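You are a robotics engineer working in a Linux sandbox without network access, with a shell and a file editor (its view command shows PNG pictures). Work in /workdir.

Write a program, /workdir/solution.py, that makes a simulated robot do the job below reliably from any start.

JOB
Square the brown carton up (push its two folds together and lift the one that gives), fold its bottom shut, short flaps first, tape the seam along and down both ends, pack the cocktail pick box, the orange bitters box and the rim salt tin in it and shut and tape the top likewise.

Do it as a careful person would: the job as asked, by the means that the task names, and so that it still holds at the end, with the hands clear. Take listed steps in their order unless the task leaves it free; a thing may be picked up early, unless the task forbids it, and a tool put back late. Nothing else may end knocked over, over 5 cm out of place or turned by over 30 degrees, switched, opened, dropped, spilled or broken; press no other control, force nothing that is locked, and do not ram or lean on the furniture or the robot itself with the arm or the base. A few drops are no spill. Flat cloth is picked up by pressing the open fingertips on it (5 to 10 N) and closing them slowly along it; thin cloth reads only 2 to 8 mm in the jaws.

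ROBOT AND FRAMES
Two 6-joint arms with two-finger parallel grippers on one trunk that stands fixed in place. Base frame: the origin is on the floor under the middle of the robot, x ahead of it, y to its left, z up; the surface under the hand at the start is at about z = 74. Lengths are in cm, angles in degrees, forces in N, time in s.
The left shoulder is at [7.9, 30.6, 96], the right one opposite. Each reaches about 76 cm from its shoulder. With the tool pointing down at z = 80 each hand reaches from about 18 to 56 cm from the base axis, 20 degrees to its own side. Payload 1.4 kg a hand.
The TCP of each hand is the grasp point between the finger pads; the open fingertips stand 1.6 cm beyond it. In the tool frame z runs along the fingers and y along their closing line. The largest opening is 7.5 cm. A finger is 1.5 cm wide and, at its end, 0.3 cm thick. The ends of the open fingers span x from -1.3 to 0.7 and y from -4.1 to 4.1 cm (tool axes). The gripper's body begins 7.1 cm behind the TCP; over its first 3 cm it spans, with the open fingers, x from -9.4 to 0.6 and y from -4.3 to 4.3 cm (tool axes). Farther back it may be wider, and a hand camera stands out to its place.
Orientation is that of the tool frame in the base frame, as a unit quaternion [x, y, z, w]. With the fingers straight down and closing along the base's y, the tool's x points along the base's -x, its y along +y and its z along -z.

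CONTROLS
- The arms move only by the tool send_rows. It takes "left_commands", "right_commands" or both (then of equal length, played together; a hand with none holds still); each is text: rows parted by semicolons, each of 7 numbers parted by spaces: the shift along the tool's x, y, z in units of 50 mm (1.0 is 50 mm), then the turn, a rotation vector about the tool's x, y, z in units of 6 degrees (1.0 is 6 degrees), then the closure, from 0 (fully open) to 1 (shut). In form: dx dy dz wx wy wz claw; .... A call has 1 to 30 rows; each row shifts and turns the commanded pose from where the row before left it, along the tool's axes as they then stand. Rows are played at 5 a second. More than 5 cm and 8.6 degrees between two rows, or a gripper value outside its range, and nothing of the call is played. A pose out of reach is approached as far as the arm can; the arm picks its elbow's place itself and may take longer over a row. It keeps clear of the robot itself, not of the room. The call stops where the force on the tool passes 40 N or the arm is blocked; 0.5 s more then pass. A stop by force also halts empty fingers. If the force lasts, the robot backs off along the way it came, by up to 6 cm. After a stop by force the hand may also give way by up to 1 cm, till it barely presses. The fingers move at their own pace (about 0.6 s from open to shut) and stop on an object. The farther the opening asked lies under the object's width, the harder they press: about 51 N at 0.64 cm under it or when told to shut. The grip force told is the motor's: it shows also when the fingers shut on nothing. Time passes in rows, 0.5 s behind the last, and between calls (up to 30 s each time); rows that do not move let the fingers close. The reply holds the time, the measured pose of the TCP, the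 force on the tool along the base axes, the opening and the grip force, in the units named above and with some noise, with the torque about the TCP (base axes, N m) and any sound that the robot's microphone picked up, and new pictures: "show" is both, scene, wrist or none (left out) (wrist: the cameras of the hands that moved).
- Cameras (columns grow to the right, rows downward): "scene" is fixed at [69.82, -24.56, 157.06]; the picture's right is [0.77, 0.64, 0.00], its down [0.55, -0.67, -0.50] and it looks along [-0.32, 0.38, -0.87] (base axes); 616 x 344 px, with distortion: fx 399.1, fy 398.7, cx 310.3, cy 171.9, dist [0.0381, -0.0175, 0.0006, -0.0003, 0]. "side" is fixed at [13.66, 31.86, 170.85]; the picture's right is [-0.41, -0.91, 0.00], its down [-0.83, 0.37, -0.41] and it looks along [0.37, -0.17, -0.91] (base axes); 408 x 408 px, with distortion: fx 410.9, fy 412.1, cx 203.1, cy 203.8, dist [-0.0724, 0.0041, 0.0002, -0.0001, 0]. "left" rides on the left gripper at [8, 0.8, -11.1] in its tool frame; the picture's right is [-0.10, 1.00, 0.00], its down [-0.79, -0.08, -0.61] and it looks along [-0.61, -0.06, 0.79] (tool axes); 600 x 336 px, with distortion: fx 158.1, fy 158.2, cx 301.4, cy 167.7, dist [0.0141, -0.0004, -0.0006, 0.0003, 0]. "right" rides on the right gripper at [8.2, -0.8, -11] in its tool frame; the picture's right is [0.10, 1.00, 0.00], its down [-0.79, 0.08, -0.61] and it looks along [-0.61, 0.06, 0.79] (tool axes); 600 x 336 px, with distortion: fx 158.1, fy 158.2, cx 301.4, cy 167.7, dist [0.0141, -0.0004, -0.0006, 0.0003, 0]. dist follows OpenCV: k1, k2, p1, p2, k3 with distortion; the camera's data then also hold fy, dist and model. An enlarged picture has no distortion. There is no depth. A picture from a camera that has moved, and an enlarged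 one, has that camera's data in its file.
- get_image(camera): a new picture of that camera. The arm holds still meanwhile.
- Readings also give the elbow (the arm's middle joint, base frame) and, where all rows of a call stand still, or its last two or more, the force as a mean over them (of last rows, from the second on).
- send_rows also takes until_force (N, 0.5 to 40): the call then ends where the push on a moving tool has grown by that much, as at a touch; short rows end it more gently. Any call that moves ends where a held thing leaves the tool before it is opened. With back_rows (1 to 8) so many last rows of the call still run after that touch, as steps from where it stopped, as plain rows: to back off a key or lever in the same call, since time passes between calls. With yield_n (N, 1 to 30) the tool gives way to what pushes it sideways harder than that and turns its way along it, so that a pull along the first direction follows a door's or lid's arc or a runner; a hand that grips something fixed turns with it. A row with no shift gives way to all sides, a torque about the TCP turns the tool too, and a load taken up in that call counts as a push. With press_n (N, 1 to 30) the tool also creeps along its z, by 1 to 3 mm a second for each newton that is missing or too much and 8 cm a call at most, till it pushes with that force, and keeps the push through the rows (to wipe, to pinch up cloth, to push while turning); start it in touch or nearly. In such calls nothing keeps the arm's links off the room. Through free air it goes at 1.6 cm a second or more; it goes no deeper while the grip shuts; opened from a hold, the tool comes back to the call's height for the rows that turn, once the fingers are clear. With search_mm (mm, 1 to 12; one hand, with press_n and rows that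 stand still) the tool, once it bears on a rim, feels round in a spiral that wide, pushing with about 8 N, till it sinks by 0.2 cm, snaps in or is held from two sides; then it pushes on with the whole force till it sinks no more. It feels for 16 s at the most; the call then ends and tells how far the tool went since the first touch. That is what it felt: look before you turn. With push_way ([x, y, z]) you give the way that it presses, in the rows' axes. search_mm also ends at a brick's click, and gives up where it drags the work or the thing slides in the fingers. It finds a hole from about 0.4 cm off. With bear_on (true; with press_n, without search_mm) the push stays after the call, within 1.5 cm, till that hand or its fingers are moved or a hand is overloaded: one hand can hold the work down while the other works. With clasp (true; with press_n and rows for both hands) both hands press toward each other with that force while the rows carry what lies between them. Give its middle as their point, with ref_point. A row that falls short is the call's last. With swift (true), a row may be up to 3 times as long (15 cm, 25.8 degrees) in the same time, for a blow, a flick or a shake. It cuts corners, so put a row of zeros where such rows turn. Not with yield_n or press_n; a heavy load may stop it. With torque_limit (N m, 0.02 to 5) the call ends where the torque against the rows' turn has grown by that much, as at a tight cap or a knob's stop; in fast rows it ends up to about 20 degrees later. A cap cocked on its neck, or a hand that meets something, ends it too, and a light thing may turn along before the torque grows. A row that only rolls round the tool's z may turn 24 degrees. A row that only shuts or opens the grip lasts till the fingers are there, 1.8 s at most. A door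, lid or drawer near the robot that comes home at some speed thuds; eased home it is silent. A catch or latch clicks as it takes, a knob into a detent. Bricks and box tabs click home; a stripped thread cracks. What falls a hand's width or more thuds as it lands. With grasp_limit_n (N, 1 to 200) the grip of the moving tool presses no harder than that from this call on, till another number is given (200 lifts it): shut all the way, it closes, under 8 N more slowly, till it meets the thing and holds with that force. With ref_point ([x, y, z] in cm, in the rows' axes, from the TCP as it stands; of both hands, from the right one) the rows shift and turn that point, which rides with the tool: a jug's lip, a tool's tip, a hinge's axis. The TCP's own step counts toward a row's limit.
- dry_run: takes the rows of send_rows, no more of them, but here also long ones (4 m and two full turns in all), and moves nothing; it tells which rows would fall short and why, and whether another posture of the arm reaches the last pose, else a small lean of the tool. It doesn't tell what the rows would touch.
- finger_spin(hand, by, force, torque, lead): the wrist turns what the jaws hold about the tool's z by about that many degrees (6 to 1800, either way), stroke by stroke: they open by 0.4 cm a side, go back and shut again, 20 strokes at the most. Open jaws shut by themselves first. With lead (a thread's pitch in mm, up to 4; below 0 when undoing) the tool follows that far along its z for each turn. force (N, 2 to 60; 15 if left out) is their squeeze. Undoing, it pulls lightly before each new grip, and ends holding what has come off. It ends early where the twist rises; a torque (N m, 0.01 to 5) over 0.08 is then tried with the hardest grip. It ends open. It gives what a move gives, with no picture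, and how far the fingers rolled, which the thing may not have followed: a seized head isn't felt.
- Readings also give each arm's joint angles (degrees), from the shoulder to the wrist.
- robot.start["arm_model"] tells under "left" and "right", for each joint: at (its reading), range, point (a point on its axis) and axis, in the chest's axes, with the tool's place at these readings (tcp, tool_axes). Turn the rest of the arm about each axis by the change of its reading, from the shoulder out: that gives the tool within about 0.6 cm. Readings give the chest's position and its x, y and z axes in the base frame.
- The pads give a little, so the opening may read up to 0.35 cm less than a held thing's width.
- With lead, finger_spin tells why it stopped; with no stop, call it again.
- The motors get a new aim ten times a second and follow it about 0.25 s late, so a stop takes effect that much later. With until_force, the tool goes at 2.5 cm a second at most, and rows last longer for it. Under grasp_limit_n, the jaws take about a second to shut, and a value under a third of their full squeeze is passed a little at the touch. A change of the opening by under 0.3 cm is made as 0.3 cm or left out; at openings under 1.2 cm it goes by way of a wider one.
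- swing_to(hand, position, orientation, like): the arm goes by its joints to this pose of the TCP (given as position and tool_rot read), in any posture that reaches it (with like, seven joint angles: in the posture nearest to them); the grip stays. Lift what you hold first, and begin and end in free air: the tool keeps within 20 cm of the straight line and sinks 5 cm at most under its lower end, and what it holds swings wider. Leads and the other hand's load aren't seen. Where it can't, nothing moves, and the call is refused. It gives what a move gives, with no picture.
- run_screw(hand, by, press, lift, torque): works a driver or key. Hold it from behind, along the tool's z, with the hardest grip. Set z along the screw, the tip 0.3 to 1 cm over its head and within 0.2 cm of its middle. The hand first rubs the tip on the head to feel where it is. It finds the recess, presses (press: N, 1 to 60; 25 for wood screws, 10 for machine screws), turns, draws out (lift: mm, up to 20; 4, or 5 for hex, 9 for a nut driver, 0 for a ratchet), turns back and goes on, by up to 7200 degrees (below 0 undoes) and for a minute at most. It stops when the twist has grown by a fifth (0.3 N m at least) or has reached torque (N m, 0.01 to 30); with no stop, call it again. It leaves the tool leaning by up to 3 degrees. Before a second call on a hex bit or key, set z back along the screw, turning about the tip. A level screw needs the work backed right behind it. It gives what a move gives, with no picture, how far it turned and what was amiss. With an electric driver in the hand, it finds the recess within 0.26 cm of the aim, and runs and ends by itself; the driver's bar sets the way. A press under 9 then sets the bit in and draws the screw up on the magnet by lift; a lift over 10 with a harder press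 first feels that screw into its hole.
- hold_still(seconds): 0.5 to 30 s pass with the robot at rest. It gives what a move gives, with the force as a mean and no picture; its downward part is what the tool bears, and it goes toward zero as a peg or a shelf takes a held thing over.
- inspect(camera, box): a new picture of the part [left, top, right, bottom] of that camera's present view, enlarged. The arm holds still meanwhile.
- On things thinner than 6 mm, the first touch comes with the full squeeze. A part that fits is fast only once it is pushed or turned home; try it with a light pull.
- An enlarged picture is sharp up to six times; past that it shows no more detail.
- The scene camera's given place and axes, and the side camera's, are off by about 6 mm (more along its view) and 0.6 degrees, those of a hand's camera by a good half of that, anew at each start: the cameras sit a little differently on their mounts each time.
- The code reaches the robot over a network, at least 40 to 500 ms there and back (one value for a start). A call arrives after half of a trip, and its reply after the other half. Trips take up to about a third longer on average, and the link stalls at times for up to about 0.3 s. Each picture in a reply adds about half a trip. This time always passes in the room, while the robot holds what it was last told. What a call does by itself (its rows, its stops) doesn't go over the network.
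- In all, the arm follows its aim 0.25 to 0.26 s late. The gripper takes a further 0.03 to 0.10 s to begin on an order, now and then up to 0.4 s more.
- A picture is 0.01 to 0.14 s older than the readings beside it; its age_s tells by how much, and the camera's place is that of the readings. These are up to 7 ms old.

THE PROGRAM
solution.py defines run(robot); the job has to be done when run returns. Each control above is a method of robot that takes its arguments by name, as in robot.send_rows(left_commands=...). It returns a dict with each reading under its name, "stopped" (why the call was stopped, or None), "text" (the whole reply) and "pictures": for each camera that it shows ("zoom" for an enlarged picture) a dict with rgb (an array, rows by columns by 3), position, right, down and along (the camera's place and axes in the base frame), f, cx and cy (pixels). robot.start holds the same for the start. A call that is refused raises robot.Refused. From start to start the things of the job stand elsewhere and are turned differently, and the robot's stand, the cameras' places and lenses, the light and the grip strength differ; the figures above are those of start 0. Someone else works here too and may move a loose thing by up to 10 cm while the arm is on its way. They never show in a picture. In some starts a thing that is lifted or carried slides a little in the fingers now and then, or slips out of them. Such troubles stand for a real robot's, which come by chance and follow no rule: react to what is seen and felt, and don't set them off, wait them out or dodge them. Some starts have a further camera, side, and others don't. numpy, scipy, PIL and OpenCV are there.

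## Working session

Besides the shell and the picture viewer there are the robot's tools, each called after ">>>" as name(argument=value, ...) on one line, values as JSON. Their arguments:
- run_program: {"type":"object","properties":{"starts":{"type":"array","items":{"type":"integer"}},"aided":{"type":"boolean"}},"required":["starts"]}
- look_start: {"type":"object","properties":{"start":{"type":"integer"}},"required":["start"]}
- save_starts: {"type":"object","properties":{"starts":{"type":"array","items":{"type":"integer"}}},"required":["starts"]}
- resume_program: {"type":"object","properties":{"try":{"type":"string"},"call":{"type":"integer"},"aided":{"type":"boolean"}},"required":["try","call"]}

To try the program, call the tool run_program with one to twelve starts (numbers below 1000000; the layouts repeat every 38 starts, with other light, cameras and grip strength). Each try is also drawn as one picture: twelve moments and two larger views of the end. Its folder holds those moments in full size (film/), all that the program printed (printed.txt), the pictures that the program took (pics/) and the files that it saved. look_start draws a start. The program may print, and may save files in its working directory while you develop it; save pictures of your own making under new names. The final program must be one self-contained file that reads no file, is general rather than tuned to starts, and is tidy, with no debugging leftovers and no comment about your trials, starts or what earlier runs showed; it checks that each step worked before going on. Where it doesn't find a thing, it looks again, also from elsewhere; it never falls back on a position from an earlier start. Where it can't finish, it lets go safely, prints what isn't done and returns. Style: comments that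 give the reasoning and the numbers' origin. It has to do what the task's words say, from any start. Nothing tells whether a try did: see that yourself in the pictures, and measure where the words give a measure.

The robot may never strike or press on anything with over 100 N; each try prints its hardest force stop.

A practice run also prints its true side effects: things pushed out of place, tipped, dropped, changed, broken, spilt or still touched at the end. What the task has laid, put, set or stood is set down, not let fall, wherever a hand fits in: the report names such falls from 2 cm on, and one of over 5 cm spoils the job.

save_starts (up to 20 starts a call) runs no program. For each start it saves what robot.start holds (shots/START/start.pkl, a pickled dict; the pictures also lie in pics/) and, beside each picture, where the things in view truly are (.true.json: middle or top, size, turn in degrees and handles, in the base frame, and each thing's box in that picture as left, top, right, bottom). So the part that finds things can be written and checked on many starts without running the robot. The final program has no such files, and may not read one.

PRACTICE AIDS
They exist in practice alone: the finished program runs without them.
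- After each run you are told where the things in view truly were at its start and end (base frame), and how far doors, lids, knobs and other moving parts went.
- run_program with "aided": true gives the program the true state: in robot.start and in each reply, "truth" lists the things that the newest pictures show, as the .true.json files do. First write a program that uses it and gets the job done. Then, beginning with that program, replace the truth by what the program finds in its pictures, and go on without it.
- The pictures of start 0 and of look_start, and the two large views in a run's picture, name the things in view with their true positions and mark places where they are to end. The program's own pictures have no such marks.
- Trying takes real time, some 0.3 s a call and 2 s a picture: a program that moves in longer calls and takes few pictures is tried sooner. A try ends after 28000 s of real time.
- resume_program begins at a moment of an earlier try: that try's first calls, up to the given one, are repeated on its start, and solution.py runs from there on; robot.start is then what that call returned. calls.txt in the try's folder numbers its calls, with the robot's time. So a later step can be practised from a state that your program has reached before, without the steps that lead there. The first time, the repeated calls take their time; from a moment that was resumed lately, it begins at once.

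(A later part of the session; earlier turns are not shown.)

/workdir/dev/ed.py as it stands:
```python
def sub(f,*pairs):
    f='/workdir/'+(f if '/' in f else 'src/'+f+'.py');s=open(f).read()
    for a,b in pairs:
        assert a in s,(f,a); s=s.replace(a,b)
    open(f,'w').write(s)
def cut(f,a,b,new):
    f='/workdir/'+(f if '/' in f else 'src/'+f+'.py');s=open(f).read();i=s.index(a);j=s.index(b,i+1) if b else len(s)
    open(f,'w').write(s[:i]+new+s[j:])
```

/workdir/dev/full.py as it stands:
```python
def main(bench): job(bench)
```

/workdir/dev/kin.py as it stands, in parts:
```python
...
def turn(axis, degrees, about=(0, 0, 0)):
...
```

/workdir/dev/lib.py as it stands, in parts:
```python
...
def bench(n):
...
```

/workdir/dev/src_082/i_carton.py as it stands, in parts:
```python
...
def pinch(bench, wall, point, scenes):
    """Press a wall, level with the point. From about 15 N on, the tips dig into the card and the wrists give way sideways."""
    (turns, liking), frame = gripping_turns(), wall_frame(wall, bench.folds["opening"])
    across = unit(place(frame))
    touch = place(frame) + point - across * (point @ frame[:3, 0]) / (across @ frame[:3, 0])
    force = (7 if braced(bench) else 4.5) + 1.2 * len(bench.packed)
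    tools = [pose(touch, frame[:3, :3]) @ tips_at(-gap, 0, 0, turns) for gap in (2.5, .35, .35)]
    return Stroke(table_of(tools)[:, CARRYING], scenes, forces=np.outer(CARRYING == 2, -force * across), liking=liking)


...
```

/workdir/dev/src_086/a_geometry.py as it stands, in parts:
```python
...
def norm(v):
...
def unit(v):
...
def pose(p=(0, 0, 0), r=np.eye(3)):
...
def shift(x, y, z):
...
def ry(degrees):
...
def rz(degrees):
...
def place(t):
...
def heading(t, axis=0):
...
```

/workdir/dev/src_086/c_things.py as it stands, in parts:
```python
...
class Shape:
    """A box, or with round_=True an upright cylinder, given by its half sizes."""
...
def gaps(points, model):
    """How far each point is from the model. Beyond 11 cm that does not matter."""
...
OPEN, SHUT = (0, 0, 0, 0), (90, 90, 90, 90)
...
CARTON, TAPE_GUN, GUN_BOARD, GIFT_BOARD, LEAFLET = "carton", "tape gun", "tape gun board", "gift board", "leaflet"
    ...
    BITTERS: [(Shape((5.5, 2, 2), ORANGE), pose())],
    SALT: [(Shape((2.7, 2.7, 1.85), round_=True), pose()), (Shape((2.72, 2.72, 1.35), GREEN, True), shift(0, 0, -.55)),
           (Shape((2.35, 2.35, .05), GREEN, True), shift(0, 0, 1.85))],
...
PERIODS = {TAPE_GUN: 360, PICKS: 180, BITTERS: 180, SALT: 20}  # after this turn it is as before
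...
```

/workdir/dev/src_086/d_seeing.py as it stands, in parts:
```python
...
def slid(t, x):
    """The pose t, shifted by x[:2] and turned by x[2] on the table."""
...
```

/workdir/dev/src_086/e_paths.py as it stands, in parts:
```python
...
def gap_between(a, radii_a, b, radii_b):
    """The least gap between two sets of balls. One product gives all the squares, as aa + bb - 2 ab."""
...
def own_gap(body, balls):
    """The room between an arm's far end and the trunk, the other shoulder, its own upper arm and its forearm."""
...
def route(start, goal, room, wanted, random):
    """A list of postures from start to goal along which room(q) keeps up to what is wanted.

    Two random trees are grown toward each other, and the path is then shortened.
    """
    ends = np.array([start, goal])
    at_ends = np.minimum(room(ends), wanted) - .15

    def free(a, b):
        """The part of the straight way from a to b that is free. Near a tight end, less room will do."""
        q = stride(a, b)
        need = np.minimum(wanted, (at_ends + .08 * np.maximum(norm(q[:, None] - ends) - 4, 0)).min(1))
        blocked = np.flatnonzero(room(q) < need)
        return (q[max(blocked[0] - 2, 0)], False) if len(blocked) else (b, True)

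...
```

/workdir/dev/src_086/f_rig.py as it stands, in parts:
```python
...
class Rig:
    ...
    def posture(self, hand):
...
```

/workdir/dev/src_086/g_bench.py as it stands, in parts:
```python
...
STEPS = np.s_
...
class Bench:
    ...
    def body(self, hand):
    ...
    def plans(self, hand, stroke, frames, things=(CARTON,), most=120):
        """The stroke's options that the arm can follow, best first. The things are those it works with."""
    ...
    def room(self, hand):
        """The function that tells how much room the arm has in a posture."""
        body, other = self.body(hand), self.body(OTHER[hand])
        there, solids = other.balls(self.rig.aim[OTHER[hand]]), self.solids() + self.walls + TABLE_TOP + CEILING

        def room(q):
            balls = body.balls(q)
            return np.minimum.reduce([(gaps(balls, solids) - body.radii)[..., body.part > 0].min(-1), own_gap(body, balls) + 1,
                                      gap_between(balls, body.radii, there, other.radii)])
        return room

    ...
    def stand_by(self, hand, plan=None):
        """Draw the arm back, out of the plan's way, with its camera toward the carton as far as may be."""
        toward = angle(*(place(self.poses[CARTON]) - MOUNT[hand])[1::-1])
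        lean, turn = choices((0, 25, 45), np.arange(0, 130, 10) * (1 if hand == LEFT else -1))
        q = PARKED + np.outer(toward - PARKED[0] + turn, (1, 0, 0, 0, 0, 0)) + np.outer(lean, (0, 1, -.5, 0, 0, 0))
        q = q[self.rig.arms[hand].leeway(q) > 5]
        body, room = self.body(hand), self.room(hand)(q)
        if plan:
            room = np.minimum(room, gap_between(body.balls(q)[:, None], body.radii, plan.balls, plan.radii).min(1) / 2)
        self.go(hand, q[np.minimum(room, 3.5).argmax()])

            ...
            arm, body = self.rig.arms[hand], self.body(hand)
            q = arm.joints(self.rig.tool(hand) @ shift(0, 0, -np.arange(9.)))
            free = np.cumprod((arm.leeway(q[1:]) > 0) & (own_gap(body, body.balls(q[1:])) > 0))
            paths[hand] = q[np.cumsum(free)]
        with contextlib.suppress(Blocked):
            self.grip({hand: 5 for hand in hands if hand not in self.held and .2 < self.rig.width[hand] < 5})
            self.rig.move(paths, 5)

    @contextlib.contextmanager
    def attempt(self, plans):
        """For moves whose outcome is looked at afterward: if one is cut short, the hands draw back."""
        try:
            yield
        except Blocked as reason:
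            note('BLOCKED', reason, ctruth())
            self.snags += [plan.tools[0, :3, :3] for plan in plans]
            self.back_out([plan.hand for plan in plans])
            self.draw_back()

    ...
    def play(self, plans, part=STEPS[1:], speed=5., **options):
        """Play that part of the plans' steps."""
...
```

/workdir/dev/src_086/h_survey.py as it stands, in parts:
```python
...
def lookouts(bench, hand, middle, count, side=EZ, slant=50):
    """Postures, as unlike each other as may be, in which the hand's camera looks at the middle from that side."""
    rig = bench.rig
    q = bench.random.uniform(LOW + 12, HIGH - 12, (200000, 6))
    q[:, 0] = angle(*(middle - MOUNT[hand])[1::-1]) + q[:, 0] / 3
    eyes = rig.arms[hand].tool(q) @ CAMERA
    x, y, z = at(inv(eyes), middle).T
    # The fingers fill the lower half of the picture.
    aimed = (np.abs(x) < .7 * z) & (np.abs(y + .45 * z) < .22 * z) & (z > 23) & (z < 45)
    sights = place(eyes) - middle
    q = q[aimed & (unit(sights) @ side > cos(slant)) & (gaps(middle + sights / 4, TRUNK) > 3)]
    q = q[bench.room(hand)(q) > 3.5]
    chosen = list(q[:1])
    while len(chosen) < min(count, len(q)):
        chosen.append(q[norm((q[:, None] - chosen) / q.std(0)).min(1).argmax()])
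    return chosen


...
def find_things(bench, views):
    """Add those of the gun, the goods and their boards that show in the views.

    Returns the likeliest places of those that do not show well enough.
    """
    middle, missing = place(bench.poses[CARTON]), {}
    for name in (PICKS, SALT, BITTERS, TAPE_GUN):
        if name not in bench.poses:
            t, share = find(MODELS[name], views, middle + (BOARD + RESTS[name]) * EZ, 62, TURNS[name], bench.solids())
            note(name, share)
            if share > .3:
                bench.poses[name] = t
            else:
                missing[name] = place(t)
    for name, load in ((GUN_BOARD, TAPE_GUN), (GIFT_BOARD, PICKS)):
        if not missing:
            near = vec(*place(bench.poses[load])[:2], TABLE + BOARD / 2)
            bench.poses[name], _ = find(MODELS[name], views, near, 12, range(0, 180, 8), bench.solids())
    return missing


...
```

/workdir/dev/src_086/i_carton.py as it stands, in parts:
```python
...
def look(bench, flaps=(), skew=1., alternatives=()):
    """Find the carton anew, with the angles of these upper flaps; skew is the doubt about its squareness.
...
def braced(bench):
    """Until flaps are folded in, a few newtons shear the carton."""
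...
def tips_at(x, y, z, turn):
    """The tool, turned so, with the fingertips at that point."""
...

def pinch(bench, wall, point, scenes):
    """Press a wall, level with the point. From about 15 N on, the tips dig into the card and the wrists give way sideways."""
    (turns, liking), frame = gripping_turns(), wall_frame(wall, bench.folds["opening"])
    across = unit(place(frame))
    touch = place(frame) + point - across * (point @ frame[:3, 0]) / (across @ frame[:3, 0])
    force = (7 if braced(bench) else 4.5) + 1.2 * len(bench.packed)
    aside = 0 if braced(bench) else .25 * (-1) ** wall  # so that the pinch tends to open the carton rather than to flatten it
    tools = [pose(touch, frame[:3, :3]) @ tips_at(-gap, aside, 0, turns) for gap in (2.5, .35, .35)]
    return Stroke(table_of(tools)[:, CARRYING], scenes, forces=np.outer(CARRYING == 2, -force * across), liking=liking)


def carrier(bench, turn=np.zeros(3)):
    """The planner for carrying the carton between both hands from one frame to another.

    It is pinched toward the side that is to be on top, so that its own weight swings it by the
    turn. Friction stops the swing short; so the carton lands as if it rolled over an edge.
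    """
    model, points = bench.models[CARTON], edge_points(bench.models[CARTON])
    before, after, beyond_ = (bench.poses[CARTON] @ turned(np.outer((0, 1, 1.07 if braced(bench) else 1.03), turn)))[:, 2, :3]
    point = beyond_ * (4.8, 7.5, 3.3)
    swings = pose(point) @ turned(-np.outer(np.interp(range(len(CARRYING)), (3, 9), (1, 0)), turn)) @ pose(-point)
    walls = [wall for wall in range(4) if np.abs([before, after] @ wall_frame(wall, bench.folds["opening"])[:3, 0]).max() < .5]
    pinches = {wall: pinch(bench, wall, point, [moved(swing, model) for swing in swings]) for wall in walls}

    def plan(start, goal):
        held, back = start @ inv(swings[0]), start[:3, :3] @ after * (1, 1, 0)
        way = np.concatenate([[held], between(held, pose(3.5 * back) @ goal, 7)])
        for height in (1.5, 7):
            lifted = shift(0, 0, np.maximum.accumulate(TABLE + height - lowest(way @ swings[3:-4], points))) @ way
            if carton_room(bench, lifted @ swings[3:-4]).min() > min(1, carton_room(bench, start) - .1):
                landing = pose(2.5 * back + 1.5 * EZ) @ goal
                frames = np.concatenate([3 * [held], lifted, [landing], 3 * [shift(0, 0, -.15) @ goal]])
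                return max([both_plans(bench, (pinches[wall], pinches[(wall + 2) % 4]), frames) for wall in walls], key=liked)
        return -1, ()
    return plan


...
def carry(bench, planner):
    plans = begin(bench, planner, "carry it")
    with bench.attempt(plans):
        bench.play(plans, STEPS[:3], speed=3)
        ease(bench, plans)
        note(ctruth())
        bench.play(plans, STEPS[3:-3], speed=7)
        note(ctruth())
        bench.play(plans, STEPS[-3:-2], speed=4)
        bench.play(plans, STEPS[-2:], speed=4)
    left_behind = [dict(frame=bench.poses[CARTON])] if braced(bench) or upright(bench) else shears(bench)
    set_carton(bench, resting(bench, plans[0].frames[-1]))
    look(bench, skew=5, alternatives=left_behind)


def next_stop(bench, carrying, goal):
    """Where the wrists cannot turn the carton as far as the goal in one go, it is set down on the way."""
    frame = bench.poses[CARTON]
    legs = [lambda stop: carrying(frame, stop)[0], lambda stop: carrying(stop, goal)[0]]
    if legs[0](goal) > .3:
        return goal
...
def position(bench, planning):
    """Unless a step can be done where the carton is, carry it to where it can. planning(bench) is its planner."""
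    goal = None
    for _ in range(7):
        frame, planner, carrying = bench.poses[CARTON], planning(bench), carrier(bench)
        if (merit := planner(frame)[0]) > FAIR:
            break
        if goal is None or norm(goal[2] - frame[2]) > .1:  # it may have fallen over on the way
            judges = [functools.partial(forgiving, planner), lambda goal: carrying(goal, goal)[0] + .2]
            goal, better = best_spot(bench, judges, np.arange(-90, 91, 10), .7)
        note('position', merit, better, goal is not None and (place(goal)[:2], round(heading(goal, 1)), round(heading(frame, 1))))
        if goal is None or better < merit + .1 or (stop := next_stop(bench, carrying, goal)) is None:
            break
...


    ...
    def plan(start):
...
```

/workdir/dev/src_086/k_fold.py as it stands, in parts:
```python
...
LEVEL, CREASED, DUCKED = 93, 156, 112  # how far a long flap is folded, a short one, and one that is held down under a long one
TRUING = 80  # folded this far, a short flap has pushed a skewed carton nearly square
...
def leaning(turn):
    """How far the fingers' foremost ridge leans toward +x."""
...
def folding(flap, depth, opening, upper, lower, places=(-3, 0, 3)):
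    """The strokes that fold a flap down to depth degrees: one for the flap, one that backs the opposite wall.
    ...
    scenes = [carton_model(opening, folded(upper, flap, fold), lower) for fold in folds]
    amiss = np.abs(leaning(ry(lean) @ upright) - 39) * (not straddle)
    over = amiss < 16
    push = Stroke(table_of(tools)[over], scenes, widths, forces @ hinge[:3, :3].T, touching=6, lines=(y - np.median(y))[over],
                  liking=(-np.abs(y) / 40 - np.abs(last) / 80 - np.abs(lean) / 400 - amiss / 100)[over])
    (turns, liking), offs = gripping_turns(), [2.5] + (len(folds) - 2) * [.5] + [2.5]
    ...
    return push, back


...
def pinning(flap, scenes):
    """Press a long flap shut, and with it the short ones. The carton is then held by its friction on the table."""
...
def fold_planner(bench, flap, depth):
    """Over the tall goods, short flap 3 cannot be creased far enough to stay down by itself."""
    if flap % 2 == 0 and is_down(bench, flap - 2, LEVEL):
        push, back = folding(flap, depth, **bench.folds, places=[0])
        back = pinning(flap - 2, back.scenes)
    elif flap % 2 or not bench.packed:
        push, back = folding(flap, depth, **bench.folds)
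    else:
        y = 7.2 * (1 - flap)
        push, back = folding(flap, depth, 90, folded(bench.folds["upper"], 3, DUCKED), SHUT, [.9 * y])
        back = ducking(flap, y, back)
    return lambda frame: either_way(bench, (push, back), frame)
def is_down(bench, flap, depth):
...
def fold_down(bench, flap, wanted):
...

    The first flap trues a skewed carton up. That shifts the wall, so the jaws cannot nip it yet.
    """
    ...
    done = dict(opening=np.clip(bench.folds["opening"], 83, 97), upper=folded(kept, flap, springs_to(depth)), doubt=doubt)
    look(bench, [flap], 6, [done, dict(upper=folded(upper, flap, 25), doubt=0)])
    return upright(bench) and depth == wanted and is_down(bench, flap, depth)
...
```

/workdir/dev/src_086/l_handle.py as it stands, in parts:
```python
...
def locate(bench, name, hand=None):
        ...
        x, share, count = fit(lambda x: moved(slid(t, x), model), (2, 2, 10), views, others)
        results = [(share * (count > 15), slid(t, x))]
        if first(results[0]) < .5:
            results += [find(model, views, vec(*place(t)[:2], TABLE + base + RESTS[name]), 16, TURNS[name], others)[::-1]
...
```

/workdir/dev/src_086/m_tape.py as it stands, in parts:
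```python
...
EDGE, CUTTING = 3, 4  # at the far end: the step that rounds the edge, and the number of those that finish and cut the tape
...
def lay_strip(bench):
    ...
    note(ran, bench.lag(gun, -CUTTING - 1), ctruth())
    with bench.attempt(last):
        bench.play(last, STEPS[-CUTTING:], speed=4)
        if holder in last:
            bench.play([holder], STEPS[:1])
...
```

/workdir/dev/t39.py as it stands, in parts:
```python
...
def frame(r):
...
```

```bash
cd /workdir/dev; cat > e_tmp.py <<'E'
from ed import *
sub('c_things',("SALT: [(Shape((2.7, 2.7, 1.85), round_=True), pose()),","SALT: [(Shape((2.9, 2.9, .5), round_=True), shift(0, 0, 1.35)),"))
sub('k_fold',
('''    amiss = np.abs(leaning(ry(lean) @ upright) - 39) * (not straddle)
    over = amiss < 16
''','''    amiss = (leaning(ry(lean) @ upright) - 44) * (not straddle)
    over = (amiss < 11) & (amiss > (-11 if lower == OPEN else -21))  # on its open flaps, it tips sooner
'''),
("- amiss / 100)[over])","- np.abs(amiss) / 150)[over])"),
('''    if flap % 2 == 0 and is_down(bench, flap - 2, LEVEL):
        push, back = folding(flap, depth, **bench.folds, places=[0])
        back = pinning(flap - 2, back.scenes)
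    elif flap % 2 or not bench.packed:
        push, back = folding(flap, depth, **bench.folds)
''','''    if flap % 2 or not bench.packed:
        push, back = folding(flap, depth, **bench.folds)
    elif is_down(bench, flap - 2, LEVEL):
        push, back = folding(flap, depth, **bench.folds, places=[0])
        back = pinning(flap - 2, back.scenes)
'''),
("    look(bench, [flap], 6, [done,","    look(bench, [flap, 0, 2] if depth == TRUING else [flap], 6, [done,"),
("That shifts the wall, so the jaws cannot nip it yet.","That spreads the long flaps, and shifts the wall that the jaws would nip."))
sub('i_carton',
('''    aside = 0 if braced(bench) else .25 * (-1) ** wall  # so that the pinch tends to open the carton rather than to flatten it
''',''),("tips_at(-gap, aside, 0, turns)","tips_at(-gap, 0, 0, turns)"),
("def pinch(bench, wall, point, scenes):","def pinch(bench, wall, point, scenes, swinging):"),
('''    across = unit(place(frame))
''','''    if swinging and braced(bench):  # the shut end weighs too little to swing it against the pads or the fingers' ridges
        turns, liking = turns[smooth := (turns[:, 0, 0] > 0) & (turns[:, 0, 2] < .8)], liking[smooth]
    across = unit(place(frame))
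'''),
("for swing in swings]) for wall in walls}","for swing in swings], turn.any()) for wall in walls}"),
('''    look(bench, skew=5, alternatives=left_behind)
''','''    look(bench, skew=5, alternatives=left_behind)
    if not same_way_up(bench.poses[CARTON], plans[0].frames[-1]):
        bench.snagged(plans)


def same_way_up(a, b):
    return norm(a[2, :3] - b[2, :3]) < .1
'''),
("norm(goal[2] - frame[2]) > .1:","not same_way_up(goal, frame):"))
sub('g_bench',
('''            self.snags += [plan.tools[0, :3, :3] for plan in plans]
''','''            self.snagged(plans)
'''),
('''    @contextlib.contextmanager
''','''    def snagged(self, plans):
        self.snags += [plan.tools[0, :3, :3] for plan in plans]

    @contextlib.contextmanager
'''),
('how much room the arm has in a posture."""','how far the arm keeps, in a posture, from the room, from itself and from the other arm."""'),
('''            return np.minimum.reduce([(gaps(balls, solids) - body.radii)[..., body.part > 0].min(-1), own_gap(body, balls) + 1,
                                      gap_between(balls, body.radii, there, other.radii)])''',
'''            return np.stack([(gaps(balls, solids) - body.radii)[..., body.part > 0].min(-1), own_gap(body, balls) + 1,
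                             gap_between(balls, body.radii, there, other.radii)], -1)'''),
("self.room(hand)(q)\n","self.room(hand)(q).min(1)\n"))
sub('h_survey',("bench.room(hand)(q) > 3.5","bench.room(hand)(q).min(1) > 3.5"))
sub('e_paths',
("(at_ends + .08 * np.maximum(norm(q[:, None] - ends) - 4, 0)).min(1))","(at_ends + .08 * np.maximum(norm(q[:, None] - ends) - 4, 0)[..., None]).min(1))"),
("np.flatnonzero(room(q) < need)","np.flatnonzero((room(q) < need).any(1))"),
("along which room(q) keeps up","along which the gaps room(q) keep up"))
sub('m_tape',
('''    with bench.attempt(last):
        bench.play(last, STEPS[-CUTTING:], speed=4)
''','''    with contextlib.suppress(Blocked):  # the robot may leave out the last bit, where the arms are closest
        bench.play(last, STEPS[-CUTTING:], speed=4)
    with bench.attempt(last):
'''))
sub('l_handle',
("        results = [(share * (count > 15), slid(t, x))]\n","        results = [(share * (count > 10), slid(t, x))]\n"),
('''            bench.poses[name] = t
            return
''','''            alike = np.round((heading(bench.poses[name]) - heading(t)) / PERIODS[name]) * PERIODS[name]
            bench.poses[name] = t @ rz(alike)
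            return
'''))
E
python3 e_tmp.py; cat > D <<'E'
#!/bin/bash
# dry job on all layouts
cd /workdir/dev; python3 t21.py 0 > /tmp/d0.txt 2>&1 & python3 t21.py 1 > /tmp/d1.txt 2>&1; wait; sort -n /tmp/d0.txt /tmp/d1.txt | sed 's/carries /c/; s/fetches /f/' | tr '\n' ';' | tr -s ' '
E
chmod +x D; ./D
```

```text
Still running in the background as job /tmp/bash_jobs.1000/83b232cf9ea7 (pid 12183).
```

```bash
for i in $(seq 57); do [ -f /tmp/bash_jobs.1000/83b232cf9ea7/rc ] && break; sleep 10; done; sort -n /tmp/d0.txt /tmp/d1.txt | sed 's/carries /c/; s/fetches /f/' | tr '\n' ';' | tr -s ' '
```

```text
0 c7 f1 86s;1 c8 f1 63s;2 c6 f2 63s;3 c7 f3 72s;4 c7 f2 139s;5 c8 f1 171s;6 c6 f1 230s;7 c9 f1 68s;8 c9 f1 82s;9 c0 f0 s1 TTHE HANDS CANNOT GET AT THE CARTON TO SQUARE begin<sq 10s;10 c8 f1 80s;11 c7 f1 175s;12 c13 f2 252s;13 c7 f1 184s;14 c10 f1 91s;15 c7 f1 131s;16 c13 f2 232s;17 c7 f1 259s;18 c7 f1 151s;19 c9 f3 66s;20 c9 f1 123s;21 c10 f1 83s;22 c10 f4 114s;23 c8 f1 53s;24 c10 f2 107s;25 c9 f2 72s;26 c8 f2 167s;27 c10 f1 77s;28 c12 f3 121s;29 c6 f3 220s;30 c11 f3 95s;31 c7 f1 93s;32 c10 f1 108s;33 c8 f1 101s;34 c11 f2 190s;35 c0 f0 s1 TTHE HANDS CANNOT GET AT THE CARTON TO SQUARE begin<sq 10s;36 c9 f3 77s;37 c8 f3 83s;
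```

```bash
cd /workdir/dev; ./B full.py; cp -r ../src src_087
```

```text
(no output)
```

>>> run_program(starts=[126,139,142,152,153,156,157,158,159,160,162,163], aided=true)

```text
start 126: the program ran to its end; ended at 770 s after 321 calls; force stops 0; side effects: none; picture: runs/087_start126/film.png
truly, at the start (base frame, cm): brown carton middle [32.0, 25.4, 74.2], turned -44.0 degrees; cocktail pick box middle [13.7, 52.9, 76.0], turned 42.0 degrees; brown carton inside top [28.9, 22.2, 81.8], turned -44.0 degrees; orange bitters box middle [7.7, 59.6, 76.9], turned 42.0 degrees; rim salt tin middle [19.9, 45.9, 76.8], turned 42.0 degrees; brown carton left wall middle [29.9, 27.5, 74.8], turned to 2.0 degrees (shut 90.0, open 0.0); brown carton left bottom flap middle [24.0, 21.4, 74.8], turned to 0.0 degrees (shut 90.0, open 0.0); brown carton left top flap middle [35.8, 33.5, 74.8], turned to 0.0 degrees (shut 90.0, open 0.0); brown carton front bottom flap middle [25.9, 19.0, 74.2], turned to 0.0 degrees (shut 90.0, open 0.0); brown carton back bottom flap middle [36.6, 8.5, 75.1], turned to 0.0 degrees (shut 90.0, open 0.0); brown carton front top flap middle [38.2, 31.7, 74.2], turned to 0.0 degrees (shut 90.0, open 0.0); brown carton back wall middle [42.8, 14.9, 75.1], turned to 178.0 degrees (shut 90.0, open 0.0); gift board middle [14.0, 52.5, 74.4], turned 42.0 degrees; brown carton back top flap middle [49.0, 21.3, 75.1], turned to 0.0 degrees (shut 90.0, open 0.0)
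truly, at the end (base frame, cm): brown carton middle [36.6, 19.7, 86.6], turned 21.0 degrees; cocktail pick box middle [13.7, 52.9, 76.0], turned 42.0 degrees; brown carton inside top [33.8, 26.8, 91.1], turned 21.0 degrees; orange bitters box middle [7.7, 59.6, 76.9], turned 42.0 degrees; rim salt tin middle [19.9, 45.9, 76.8], turned 42.0 degrees; brown carton back bottom flap middle [32.7, 31.4, 94.0], turned to 52.8 degrees (shut 90.0, open 0.0); brown carton front bottom flap middle [35.5, 22.5, 94.1], turned to 51.6 degrees (shut 90.0, open 0.0); brown carton left bottom flap middle [27.8, 24.3, 91.1], turned to 92.6 degrees (shut 90.0, open 0.0); brown carton right bottom flap middle [40.5, 29.6, 91.2], turned to 91.5 degrees (shut 90.0, open 0.0); brown carton left wall middle [24.2, 23.1, 86.6], turned to 87.4 degrees (shut 90.0, open 0.0); brown carton back wall middle [31.6, 34.2, 86.6], turned to 92.6 degrees (shut 90.0, open 0.0); brown carton right wall middle [44.1, 30.8, 86.6], turned to 87.4 degrees (shut 90.0, open 0.0); brown carton left top flap middle [24.2, 23.1, 78.2], turned to -0.0 degrees (shut 90.0, open 0.0); brown carton back top flap middle [31.6, 34.2, 77.8], turned to 0.3 degrees (shut 90.0, open 0.0); brown carton front top flap middle [36.6, 19.7, 77.8], turned to 1.0 degrees (shut 90.0, open 0.0); brown carton right top flap middle [44.1, 30.8, 78.2], turned to 0.0 degrees (shut 90.0, open 0.0)
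truly, parts that move: brown carton left wall turns from 90 (shut) to 0 (open) degrees: 2 at the start, 2 to 135 on the way, 87.4 at the end; brown carton left bottom flap turns from 90 (shut) to 0 (open) degrees: 0 at the start, 0 to 154.1 on the way, 92.6 at the end; brown carton left top flap turns from 90 (shut) to 0 (open) degrees: 0 at the start, 0 to 0 on the way, -0 at the end; brown carton front bottom flap turns from 90 (shut) to 0 (open) degrees: 0 at the start, -4.4 to 88.5 on the way, 51.6 at the end; brown carton back bottom flap turns from 90 (shut) to 0 (open) degrees: 0 at the start, 0 to 90.4 on the way, 52.8 at the end; brown carton front top flap turns from 90 (shut) to 0 (open) degrees: 0 at the start, 0 to 2 on the way, 1 at the end; brown carton back wall turns from 90 (shut) to 0 (open) degrees: 178 at the start, 45 to 178 on the way, 92.6 at the end; brown carton back top flap turns from 90 (shut) to 0 (open) degrees: 0 at the start, 0 to 4.9 on the way, 0.3 at the end

start 139: the program ran to its end; ended at 1459 s after 683 calls; force stops 0; side effects: none; picture: runs/087_start139/film.png
truly, at the start (base frame, cm): brown carton middle [41.5, 9.4, 74.2], turned -56.0 degrees; cocktail pick box middle [57.3, 36.7, 76.0], turned 117.0 degrees; brown carton inside top [37.8, 6.9, 81.8], turned -56.0 degrees; orange bitters box middle [49.3, 32.5, 76.9], turned 117.0 degrees; rim salt tin middle [65.5, 41.0, 76.8], turned 117.0 degrees; brown carton left bottom flap middle [32.8, 7.1, 74.8], turned to 0.0 degrees (shut 90.0, open 0.0); brown carton front bottom flap middle [34.2, 4.4, 74.2], turned to 0.0 degrees (shut 90.0, open 0.0); brown carton left wall middle [39.8, 11.9, 74.8], turned to 2.0 degrees (shut 90.0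, open 0.0); brown carton back bottom flap middle [42.6, -8.0, 75.1], turned to 0.0 degrees (shut 90.0, open 0.0); brown carton left top flap middle [46.9, 16.6, 74.8], turned to 0.0 degrees (shut 90.0, open 0.0); brown carton back wall middle [49.9, -3.0, 75.1], turned to 178.0 degrees (shut 90.0, open 0.0); brown carton front top flap middle [48.9, 14.3, 74.2], turned to 0.0 degrees (shut 90.0, open 0.0); brown carton back top flap middle [57.3, 1.9, 75.1], turned to 0.0 degrees (shut 90.0, open 0.0); gift board middle [57.7, 36.9, 74.4], turned 117.0 degrees; red tape gun middle [47.4, -31.3, 77.8], turned 0.0 degrees; tape gun board middle [47.8, -31.7, 74.4], turned -90.0 degrees
truly, at the end (base frame, cm): brown carton middle [47.5, 13.1, 79.2], turned -27.0 degrees; brown carton left top flap middle [38.3, 9.3, 83.9], turned to 90.0 degrees (shut 90.0, open 0.0); brown carton left wall middle [34.8, 10.8, 79.2], turned to 87.5 degrees (shut 90.0, open 0.0); brown carton front top flap middle [45.8, 9.7, 84.3], turned to 90.3 degrees (shut 90.0, open 0.0); brown carton back top flap middle [42.9, 2.5, 84.3], turned to 90.3 degrees (shut 90.0, open 0.0); brown carton back wall middle [41.2, -0.9, 79.2], turned to 92.5 degrees (shut 90.0, open 0.0); brown carton right top flap middle [50.4, 2.9, 83.9], turned to 90.0 degrees (shut 90.0, open 0.0); brown carton right wall middle [53.9, 1.3, 79.2], turned to 87.5 degrees (shut 90.0, open 0.0); red tape gun middle [47.3, -31.1, 77.8], turned 0.0 degrees; tape gun board middle [47.8, -31.7, 74.4], turned -90.0 degrees; gift board middle [57.7, 36.9, 74.4], turned 117.0 degrees
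truly, parts that move: brown carton left bottom flap turns from 90 (shut) to 0 (open) degrees: 0 at the start, 0 to 154.9 on the way, 89.7 at the end; brown carton front bottom flap turns from 90 (shut) to 0 (open) degrees: 0 at the start, -33.8 to 90.4 on the way, 90 at the end; brown carton left wall turns from 90 (shut) to 0 (open) degrees: 2 at the start, 2 to 135 on the way, 87.5 at the end; brown carton back bottom flap turns from 90 (shut) to 0 (open) degrees: 0 at the start, 0 to 90.4 on the way, 90 at the end; brown carton left top flap turns from 90 (shut) to 0 (open) degrees: 0 at the start, 0 to 122.1 on the way, 90 at the end; brown carton back wall turns from 90 (shut) to 0 (open) degrees: 178 at the start, 45 to 178 on the way, 92.5 at the end; brown carton front top flap turns from 90 (shut) to 0 (open) degrees: 0 at the start, -0.7 to 90.3 on the way, 90.3 at the end; brown carton back top flap turns from 90 (shut) to 0 (open) degrees: 0 at the start, -2.3 to 90.3 on the way, 90.3 at the end

start 142: the program ran to its end; ended at 1938 s after 864 calls; force stops 0; side effects: none; picture: runs/087_start142/film.png
truly, at the start (base frame, cm): brown carton middle [38.8, -27.2, 74.2], turned -144.0 degrees; cocktail pick box middle [59.5, -10.3, 76.0], turned 17.0 degrees; brown carton inside top [36.2, -23.5, 81.8], turned -144.0 degrees; orange bitters box middle [56.8, -1.7, 76.9], turned 17.0 degrees; rim salt tin middle [62.2, -19.2, 76.8], turned 17.0 degrees; brown carton back top flap middle [31.8, -43.1, 75.1], turned to 0.0 degrees (shut 90.0, open 0.0); brown carton back wall middle [26.6, -35.9, 75.1], turned to 178.0 degrees (shut 90.0, open 0.0); brown carton front top flap middle [44.0, -34.4, 74.2], turned to 0.0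 degrees (shut 90.0, open 0.0); brown carton left top flap middle [46.2, -32.3, 74.8], turned to 0.0 degrees (shut 90.0, open 0.0); brown carton left wall middle [41.2, -25.4, 74.8], turned to 2.0 degrees (shut 90.0, open 0.0); brown carton back bottom flap middle [21.4, -28.6, 75.1], turned to 0.0 degrees (shut 90.0, open 0.0); brown carton right bottom flap middle [19.2, -30.7, 74.4], turned to -0.0 degrees (shut 90.0, open 0.0); brown carton front bottom flap middle [33.6, -19.9, 74.2], turned to 0.0 degrees (shut 90.0, open 0.0); brown carton left bottom flap middle [36.3, -18.5, 74.8], turned to 0.0 degrees (shut 90.0, open 0.0); red tape gun middle [18.5, -56.7, 77.8], turned -37.0 degrees; tape gun board middle [18.7, -57.3, 74.4], turned -127.0 degrees
truly, at the end (base frame, cm): brown carton middle [35.4, -22.5, 79.2], turned 112.0 degrees; brown carton front top flap middle [39.0, -21.1, 84.3], turned to 90.2 degrees (shut 90.0, open 0.0); brown carton right top flap middle [40.0, -13.2, 83.9], turned to 90.0 degrees (shut 90.0, open 0.0); brown carton left top flap middle [45.0, -26.0, 83.9], turned to 90.0 degrees (shut 90.0, open 0.0); brown carton back top flap middle [46.1, -18.0, 84.3], turned to 90.3 degrees (shut 90.0, open 0.0); brown carton right wall middle [38.6, -9.6, 79.2], turned to 89.0 degrees (shut 90.0, open 0.0); brown carton left wall middle [46.5, -29.5, 79.2], turned to 89.0 degrees (shut 90.0, open 0.0); brown carton back wall middle [49.6, -16.6, 79.2], turned to 91.0 degrees (shut 90.0, open 0.0); gift board middle [59.7, -10.7, 74.4], turned 17.0 degrees; red tape gun middle [18.6, -56.8, 77.8], turned -37.0 degrees
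truly, parts that move: brown carton back top flap turns from 90 (shut) to 0 (open) degrees: 0 at the start, -0.8 to 90.3 on the way, 90.3 at the end; brown carton back wall turns from 90 (shut) to 0 (open) degrees: 178 at the start, 45 to 178 on the way, 91 at the end; brown carton front top flap turns from 90 (shut) to 0 (open) degrees: 0 at the start, -4.2 to 90.4 on the way, 90.2 at the end; brown carton left top flap turns from 90 (shut) to 0 (open) degrees: 0 at the start, 0 to 148.3 on the way, 90 at the end; brown carton left wall turns from 90 (shut) to 0 (open) degrees: 2 at the start, 2 to 135 on the way, 89 at the end; brown carton back bottom flap turns from 90 (shut) to 0 (open) degrees: 0 at the start, -32.2 to 90.4 on the way, 89.9 at the end; brown carton right bottom flap turns from 90 (shut) to 0 (open) degrees: -0 at the start, -0 to 153.9 on the way, 89.7 at the end; brown carton front bottom flap turns from 90 (shut) to 0 (open) degrees: 0 at the start, -0.1 to 90.5 on the way, 90 at the end

start 152: the program ran to its end; ended at 1349 s after 639 calls; force stops 0; side effects: none; picture: runs/087_start152/film.png
truly, at the start (base frame, cm): cocktail pick box middle [41.1, 44.8, 76.0], turned -141.0 degrees; brown carton inside top [37.0, 13.5, 81.8], turned -105.0 degrees; orange bitters box middle [46.7, 37.8, 76.9], turned -141.0 degrees; rim salt tin middle [35.3, 52.0, 76.8], turned -141.0 degrees; brown carton back bottom flap middle [28.8, 0.1, 75.1], turned to 0.0 degrees (shut 90.0, open 0.0); brown carton right bottom flap middle [28.4, -2.9, 74.4], turned to -0.0 degrees (shut 90.0, open 0.0); brown carton back wall middle [37.4, -2.2, 75.1], turned to 178.0 degrees (shut 90.0, open 0.0); brown carton right wall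 middle [36.6, -5.1, 74.4], turned to 2.0 degrees (shut 90.0, open 0.0); brown carton front bottom flap middle [32.7, 14.6, 74.2], turned to 0.0 degrees (shut 90.0, open 0.0); brown carton left bottom flap middle [33.9, 17.4, 74.8], turned to 0.0 degrees (shut 90.0, open 0.0); brown carton back top flap middle [46.0, -4.5, 75.1], turned to 0.0 degrees (shut 90.0, open 0.0); brown carton left wall middle [42.1, 15.2, 74.8], turned to 2.0 degrees (shut 90.0, open 0.0); brown carton right top flap middle [44.8, -7.3, 74.4], turned to -0.0 degrees (shut 90.0, open 0.0); brown carton front top flap middle [49.9, 10.0, 74.2], turned to 0.0 degrees (shut 90.0, open 0.0); brown carton left top flap middle [50.3, 13.0, 74.8], turned to 0.0 degrees (shut 90.0, open 0.0); gift board middle [40.8, 45.2, 74.4], turned -141.0 degrees
truly, at the end (base frame, cm): brown carton middle [42.9, -1.0, 79.2], turned 140.0 degrees; brown carton right top flap middle [42.8, 9.1, 83.9], turned to 90.0 degrees (shut 90.0, open 0.0); brown carton right wall middle [40.0, 11.6, 79.2], turned to 91.9 degrees (shut 90.0, open 0.0); brown carton front top flap middle [45.4, 1.9, 84.3], turned to 90.2 degrees (shut 90.0, open 0.0); brown carton back top flap middle [50.8, 7.5, 84.3], turned to 90.3 degrees (shut 90.0, open 0.0); brown carton back wall middle [53.3, 10.4, 79.2], turned to 88.1 degrees (shut 90.0, open 0.0); brown carton left top flap middle [53.4, 0.4, 83.9], turned to 90.0 degrees (shut 90.0, open 0.0); red tape gun middle [45.5, -29.5, 77.8], turned -16.0 degrees; tape gun board middle [46.1, -29.9, 74.4], turned -107.0 degrees; brown carton left wall middle [56.2, -2.2, 79.2], turned to 91.9 degrees (shut 90.0, open 0.0); gift board middle [40.8, 45.2, 74.4], turned -141.0 degrees
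truly, parts that move: brown carton back bottom flap turns from 90 (shut) to 0 (open) degrees: 0 at the start, 0 to 90.4 on the way, 90 at the end; brown carton right bottom flap turns from 90 (shut) to 0 (open) degrees: -0 at the start, -0 to 153.7 on the way, 89.7 at the end; brown carton back wall turns from 90 (shut) to 0 (open) degrees: 178 at the start, 45 to 178 on the way, 88.1 at the end; brown carton right wall turns from 90 (shut) to 0 (open) degrees: 2 at the start, 2 to 135 on the way, 91.9 at the end; brown carton front bottom flap turns from 90 (shut) to 0 (open) degrees: 0 at the start, 0 to 90.4 on the way, 90 at the end; brown carton left bottom flap turns from 90 (shut) to 0 (open) degrees: 0 at the start, 0 to 152.1 on the way, 89.7 at the end; brown carton back top flap turns from 90 (shut) to 0 (open) degrees: 0 at the start, 0 to 90.3 on the way, 90.3 at the end; brown carton left wall turns from 90 (shut) to 0 (open) degrees: 2 at the start, 2 to 135 on the way, 91.9 at the end

start 153: the program ran to its end; ended at 1532 s after 659 calls; force stops 0; side effects: none; picture: runs/087_start153/film.png
truly, at the start (base frame, cm): brown carton middle [35.2, 8.2, 74.2], turned -91.0 degrees; cocktail pick box middle [42.6, 41.6, 76.0], turned -11.0 degrees; brown carton inside top [30.8, 8.3, 81.8], turned -91.0 degrees; orange bitters box middle [44.4, 50.4, 76.9], turned -11.0 degrees; rim salt tin middle [40.8, 32.5, 76.8], turned -11.0 degrees; brown carton left bottom flap middle [26.8, 11.4, 74.8], turned to 0.0 degrees (shut 90.0, open 0.0); brown carton front bottom flap middle [26.3, 8.4, 74.2], turned to 0.0 degrees (shut 90.0, open 0.0); brown carton left wall middle [35.3, 11.2, 74.8], turned to 2.0 degrees (shut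 90.0, open 0.0); brown carton back bottom flap middle [26.0, -6.6, 75.1], turned to 0.0 degrees (shut 90.0, open 0.0); brown carton back wall middle [34.9, -6.8, 75.1], turned to 178.0 degrees (shut 90.0, open 0.0); brown carton left top flap middle [43.8, 11.0, 74.8], turned to 0.0 degrees (shut 90.0, open 0.0); brown carton front top flap middle [44.1, 8.0, 74.2], turned to 0.0 degrees (shut 90.0, open 0.0); brown carton back top flap middle [43.8, -7.0, 75.1], turned to 0.0 degrees (shut 90.0, open 0.0); gift board middle [42.5, 41.1, 74.4], turned -11.0 degrees; red tape gun middle [39.9, -32.6, 77.8], turned 6.0 degrees
truly, at the end (base frame, cm): brown carton middle [45.0, 3.2, 79.2], turned -39.0 degrees; brown carton back top flap middle [38.3, -6.2, 84.3], turned to 90.2 degrees (shut 90.0, open 0.0); brown carton left top flap middle [35.2, 1.5, 83.9], turned to 90.0 degrees (shut 90.0, open 0.0); brown carton left wall middle [32.1, 3.7, 79.2], turned to 87.4 degrees (shut 90.0, open 0.0); brown carton back wall middle [35.9, -9.1, 79.2], turned to 92.6 degrees (shut 90.0, open 0.0); brown carton front top flap middle [42.6, 0.2, 84.3], turned to 90.3 degrees (shut 90.0, open 0.0); brown carton right top flap middle [45.7, -7.4, 83.9], turned to 90.2 degrees (shut 90.0, open 0.0); brown carton right wall middle [48.7, -9.7, 79.2], turned to 87.4 degrees (shut 90.0, open 0.0); red tape gun middle [39.7, -32.3, 77.8], turned 6.0 degrees; tape gun board middle [40.4, -32.9, 74.4], turned -84.0 degrees
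truly, parts that move: brown carton left bottom flap turns from 90 (shut) to 0 (open) degrees: 0 at the start, 0 to 154.2 on the way, 89.7 at the end; brown carton front bottom flap turns from 90 (shut) to 0 (open) degrees: 0 at the start, -2 to 90.4 on the way, 90 at the end; brown carton left wall turns from 90 (shut) to 0 (open) degrees: 2 at the start, 2 to 135 on the way, 87.4 at the end; brown carton back bottom flap turns from 90 (shut) to 0 (open) degrees: 0 at the start, 0 to 90.4 on the way, 90 at the end; brown carton back wall turns from 90 (shut) to 0 (open) degrees: 178 at the start, 45 to 178 on the way, 92.6 at the end; brown carton left top flap turns from 90 (shut) to 0 (open) degrees: 0 at the start, 0 to 121.7 on the way, 90 at the end; brown carton front top flap turns from 90 (shut) to 0 (open) degrees: 0 at the start, -2.3 to 90.4 on the way, 90.3 at the end; brown carton back top flap turns from 90 (shut) to 0 (open) degrees: 0 at the start, -4.2 to 90.3 on the way, 90.2 at the end

start 156: the program ran to its end; ended at 1380 s after 660 calls; force stops 0; side effects: none; picture: runs/087_start156/film.png
truly, at the start (base frame, cm): brown carton middle [36.4, 1.4, 74.2], turned -86.0 degrees; cocktail pick box middle [50.9, 31.5, 76.0], turned 161.0 degrees; brown carton inside top [32.0, 1.0, 81.8], turned -86.0 degrees; orange bitters box middle [48.0, 23.0, 76.9], turned 161.0 degrees; rim salt tin middle [54.0, 40.3, 76.8], turned 161.0 degrees; brown carton left bottom flap middle [27.7, 3.8, 74.8], turned to 0.0 degrees (shut 90.0, open 0.0); brown carton front bottom flap middle [27.5, 0.7, 74.2], turned to 0.0 degrees (shut 90.0, open 0.0); brown carton left wall middle [36.2, 4.4, 74.8], turned to 2.0 degrees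 (shut 90.0, open 0.0); brown carton back bottom flap middle [28.6, -14.2, 75.1], turned to 0.0 degrees (shut 90.0, open 0.0); brown carton back wall middle [37.5, -13.6, 75.1], turned to 178.0 degrees (shut 90.0, open 0.0); brown carton right bottom flap middle [29.2, -17.2, 74.4], turned to -0.0 degrees (shut 90.0, open 0.0); brown carton left top flap middle [44.7, 5.0, 74.8], turned to 0.0 degrees (shut 90.0, open 0.0); brown carton right wall middle [37.7, -16.6, 74.4], turned to 2.0 degrees (shut 90.0, open 0.0); brown carton front top flap middle [45.3, 2.0, 74.2], turned to 0.0 degrees (shut 90.0, open 0.0); brown carton back top flap middle [46.3, -13.0, 75.1], turned to 0.0 degrees (shut 90.0, open 0.0); gift board middle [51.1, 32.0, 74.4], turned 161.0 degrees
truly, at the end (base frame, cm): brown carton middle [49.1, 9.0, 79.2], turned -47.0 degrees; brown carton back top flap middle [41.2, 0.6, 84.3], turned to 90.2 degrees (shut 90.0, open 0.0); brown carton back wall middle [38.4, -2.0, 79.2], turned to 92.5 degrees (shut 90.0, open 0.0); brown carton right top flap middle [48.4, -1.6, 83.9], turned to 90.1 degrees (shut 90.0, open 0.0); brown carton left top flap middle [39.1, 8.6, 83.9], turned to 90.0 degrees (shut 90.0, open 0.0); brown carton front top flap middle [46.3, 6.4, 84.3], turned to 90.3 degrees (shut 90.0, open 0.0); brown carton left wall middle [36.4, 11.3, 79.2], turned to 87.5 degrees (shut 90.0, open 0.0); brown carton right wall middle [51.1, -4.2, 79.2], turned to 87.5 degrees (shut 90.0, open 0.0); gift board middle [51.1, 32.0, 74.4], turned 161.0 degrees; red tape gun middle [41.2, -38.2, 77.8], turned 41.0 degrees; tape gun board middle [39.3, -42.7, 74.4], turned -91.0 degrees
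truly, parts that move: brown carton left bottom flap turns from 90 (shut) to 0 (open) degrees: 0 at the start, 0 to 154.5 on the way, 89.7 at the end; brown carton front bottom flap turns from 90 (shut) to 0 (open) degrees: 0 at the start, 0 to 90.4 on the way, 90 at the end; brown carton left wall turns from 90 (shut) to 0 (open) degrees: 2 at the start, 2 to 135 on the way, 87.5 at the end; brown carton back bottom flap turns from 90 (shut) to 0 (open) degrees: 0 at the start, 0 to 90.4 on the way, 90 at the end; brown carton back wall turns from 90 (shut) to 0 (open) degrees: 178 at the start, 45 to 178 on the way, 92.5 at the end; brown carton right bottom flap turns from 90 (shut) to 0 (open) degrees: -0 at the start, -0 to 151.5 on the way, 89.7 at the end; brown carton left top flap turns from 90 (shut) to 0 (open) degrees: 0 at the start, 0 to 119.3 on the way, 90 at the end; brown carton right wall turns from 90 (shut) to 0 (open) degrees: 2 at the start, 2 to 135 on the way, 87.5 at the end

start 157: the program ran to its end; ended at 1449 s after 717 calls; force stops 0; side effects: none; picture: runs/087_start157/film.png
truly, at the start (base frame, cm): brown carton middle [35.7, 10.9, 74.2], turned -84.0 degrees; cocktail pick box middle [45.3, 38.0, 76.0], turned -115.0 degrees; brown carton inside top [31.3, 10.4, 81.8], turned -84.0 degrees; orange bitters box middle [53.4, 34.1, 76.9], turned -115.0 degrees; rim salt tin middle [36.9, 42.0, 76.8], turned -115.0 degrees; brown carton back bottom flap middle [28.5, -5.0, 75.1], turned to 0.0 degrees (shut 90.0, open 0.0); brown carton back wall middle [37.4, -4.0, 75.1], turned to 178.0 degrees (shut 90.0, open 0.0); brown carton front bottom flap middle [26.9, 9.9, 74.2], turned to 0.1 degrees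 (shut 90.0, open 0.0); brown carton left bottom flap middle [26.9, 13.0, 74.8], turned to 0.0 degrees (shut 90.0, open 0.0); brown carton left wall middle [35.4, 13.9, 74.8], turned to 2.0 degrees (shut 90.0, open 0.0); gift board middle [44.8, 38.2, 74.4], turned -115.0 degrees; brown carton back top flap middle [46.2, -3.0, 75.1], turned to 0.0 degrees (shut 90.0, open 0.0); brown carton front top flap middle [44.5, 11.9, 74.2], turned to 0.1 degrees (shut 90.0, open 0.0); brown carton left top flap middle [43.8, 14.8, 74.8], turned to 0.0 degrees (shut 90.0, open 0.0); red tape gun middle [38.0, -26.8, 77.8], turned 10.0 degrees; tape gun board middle [38.5, -27.0, 74.4], turned -80.0 degrees
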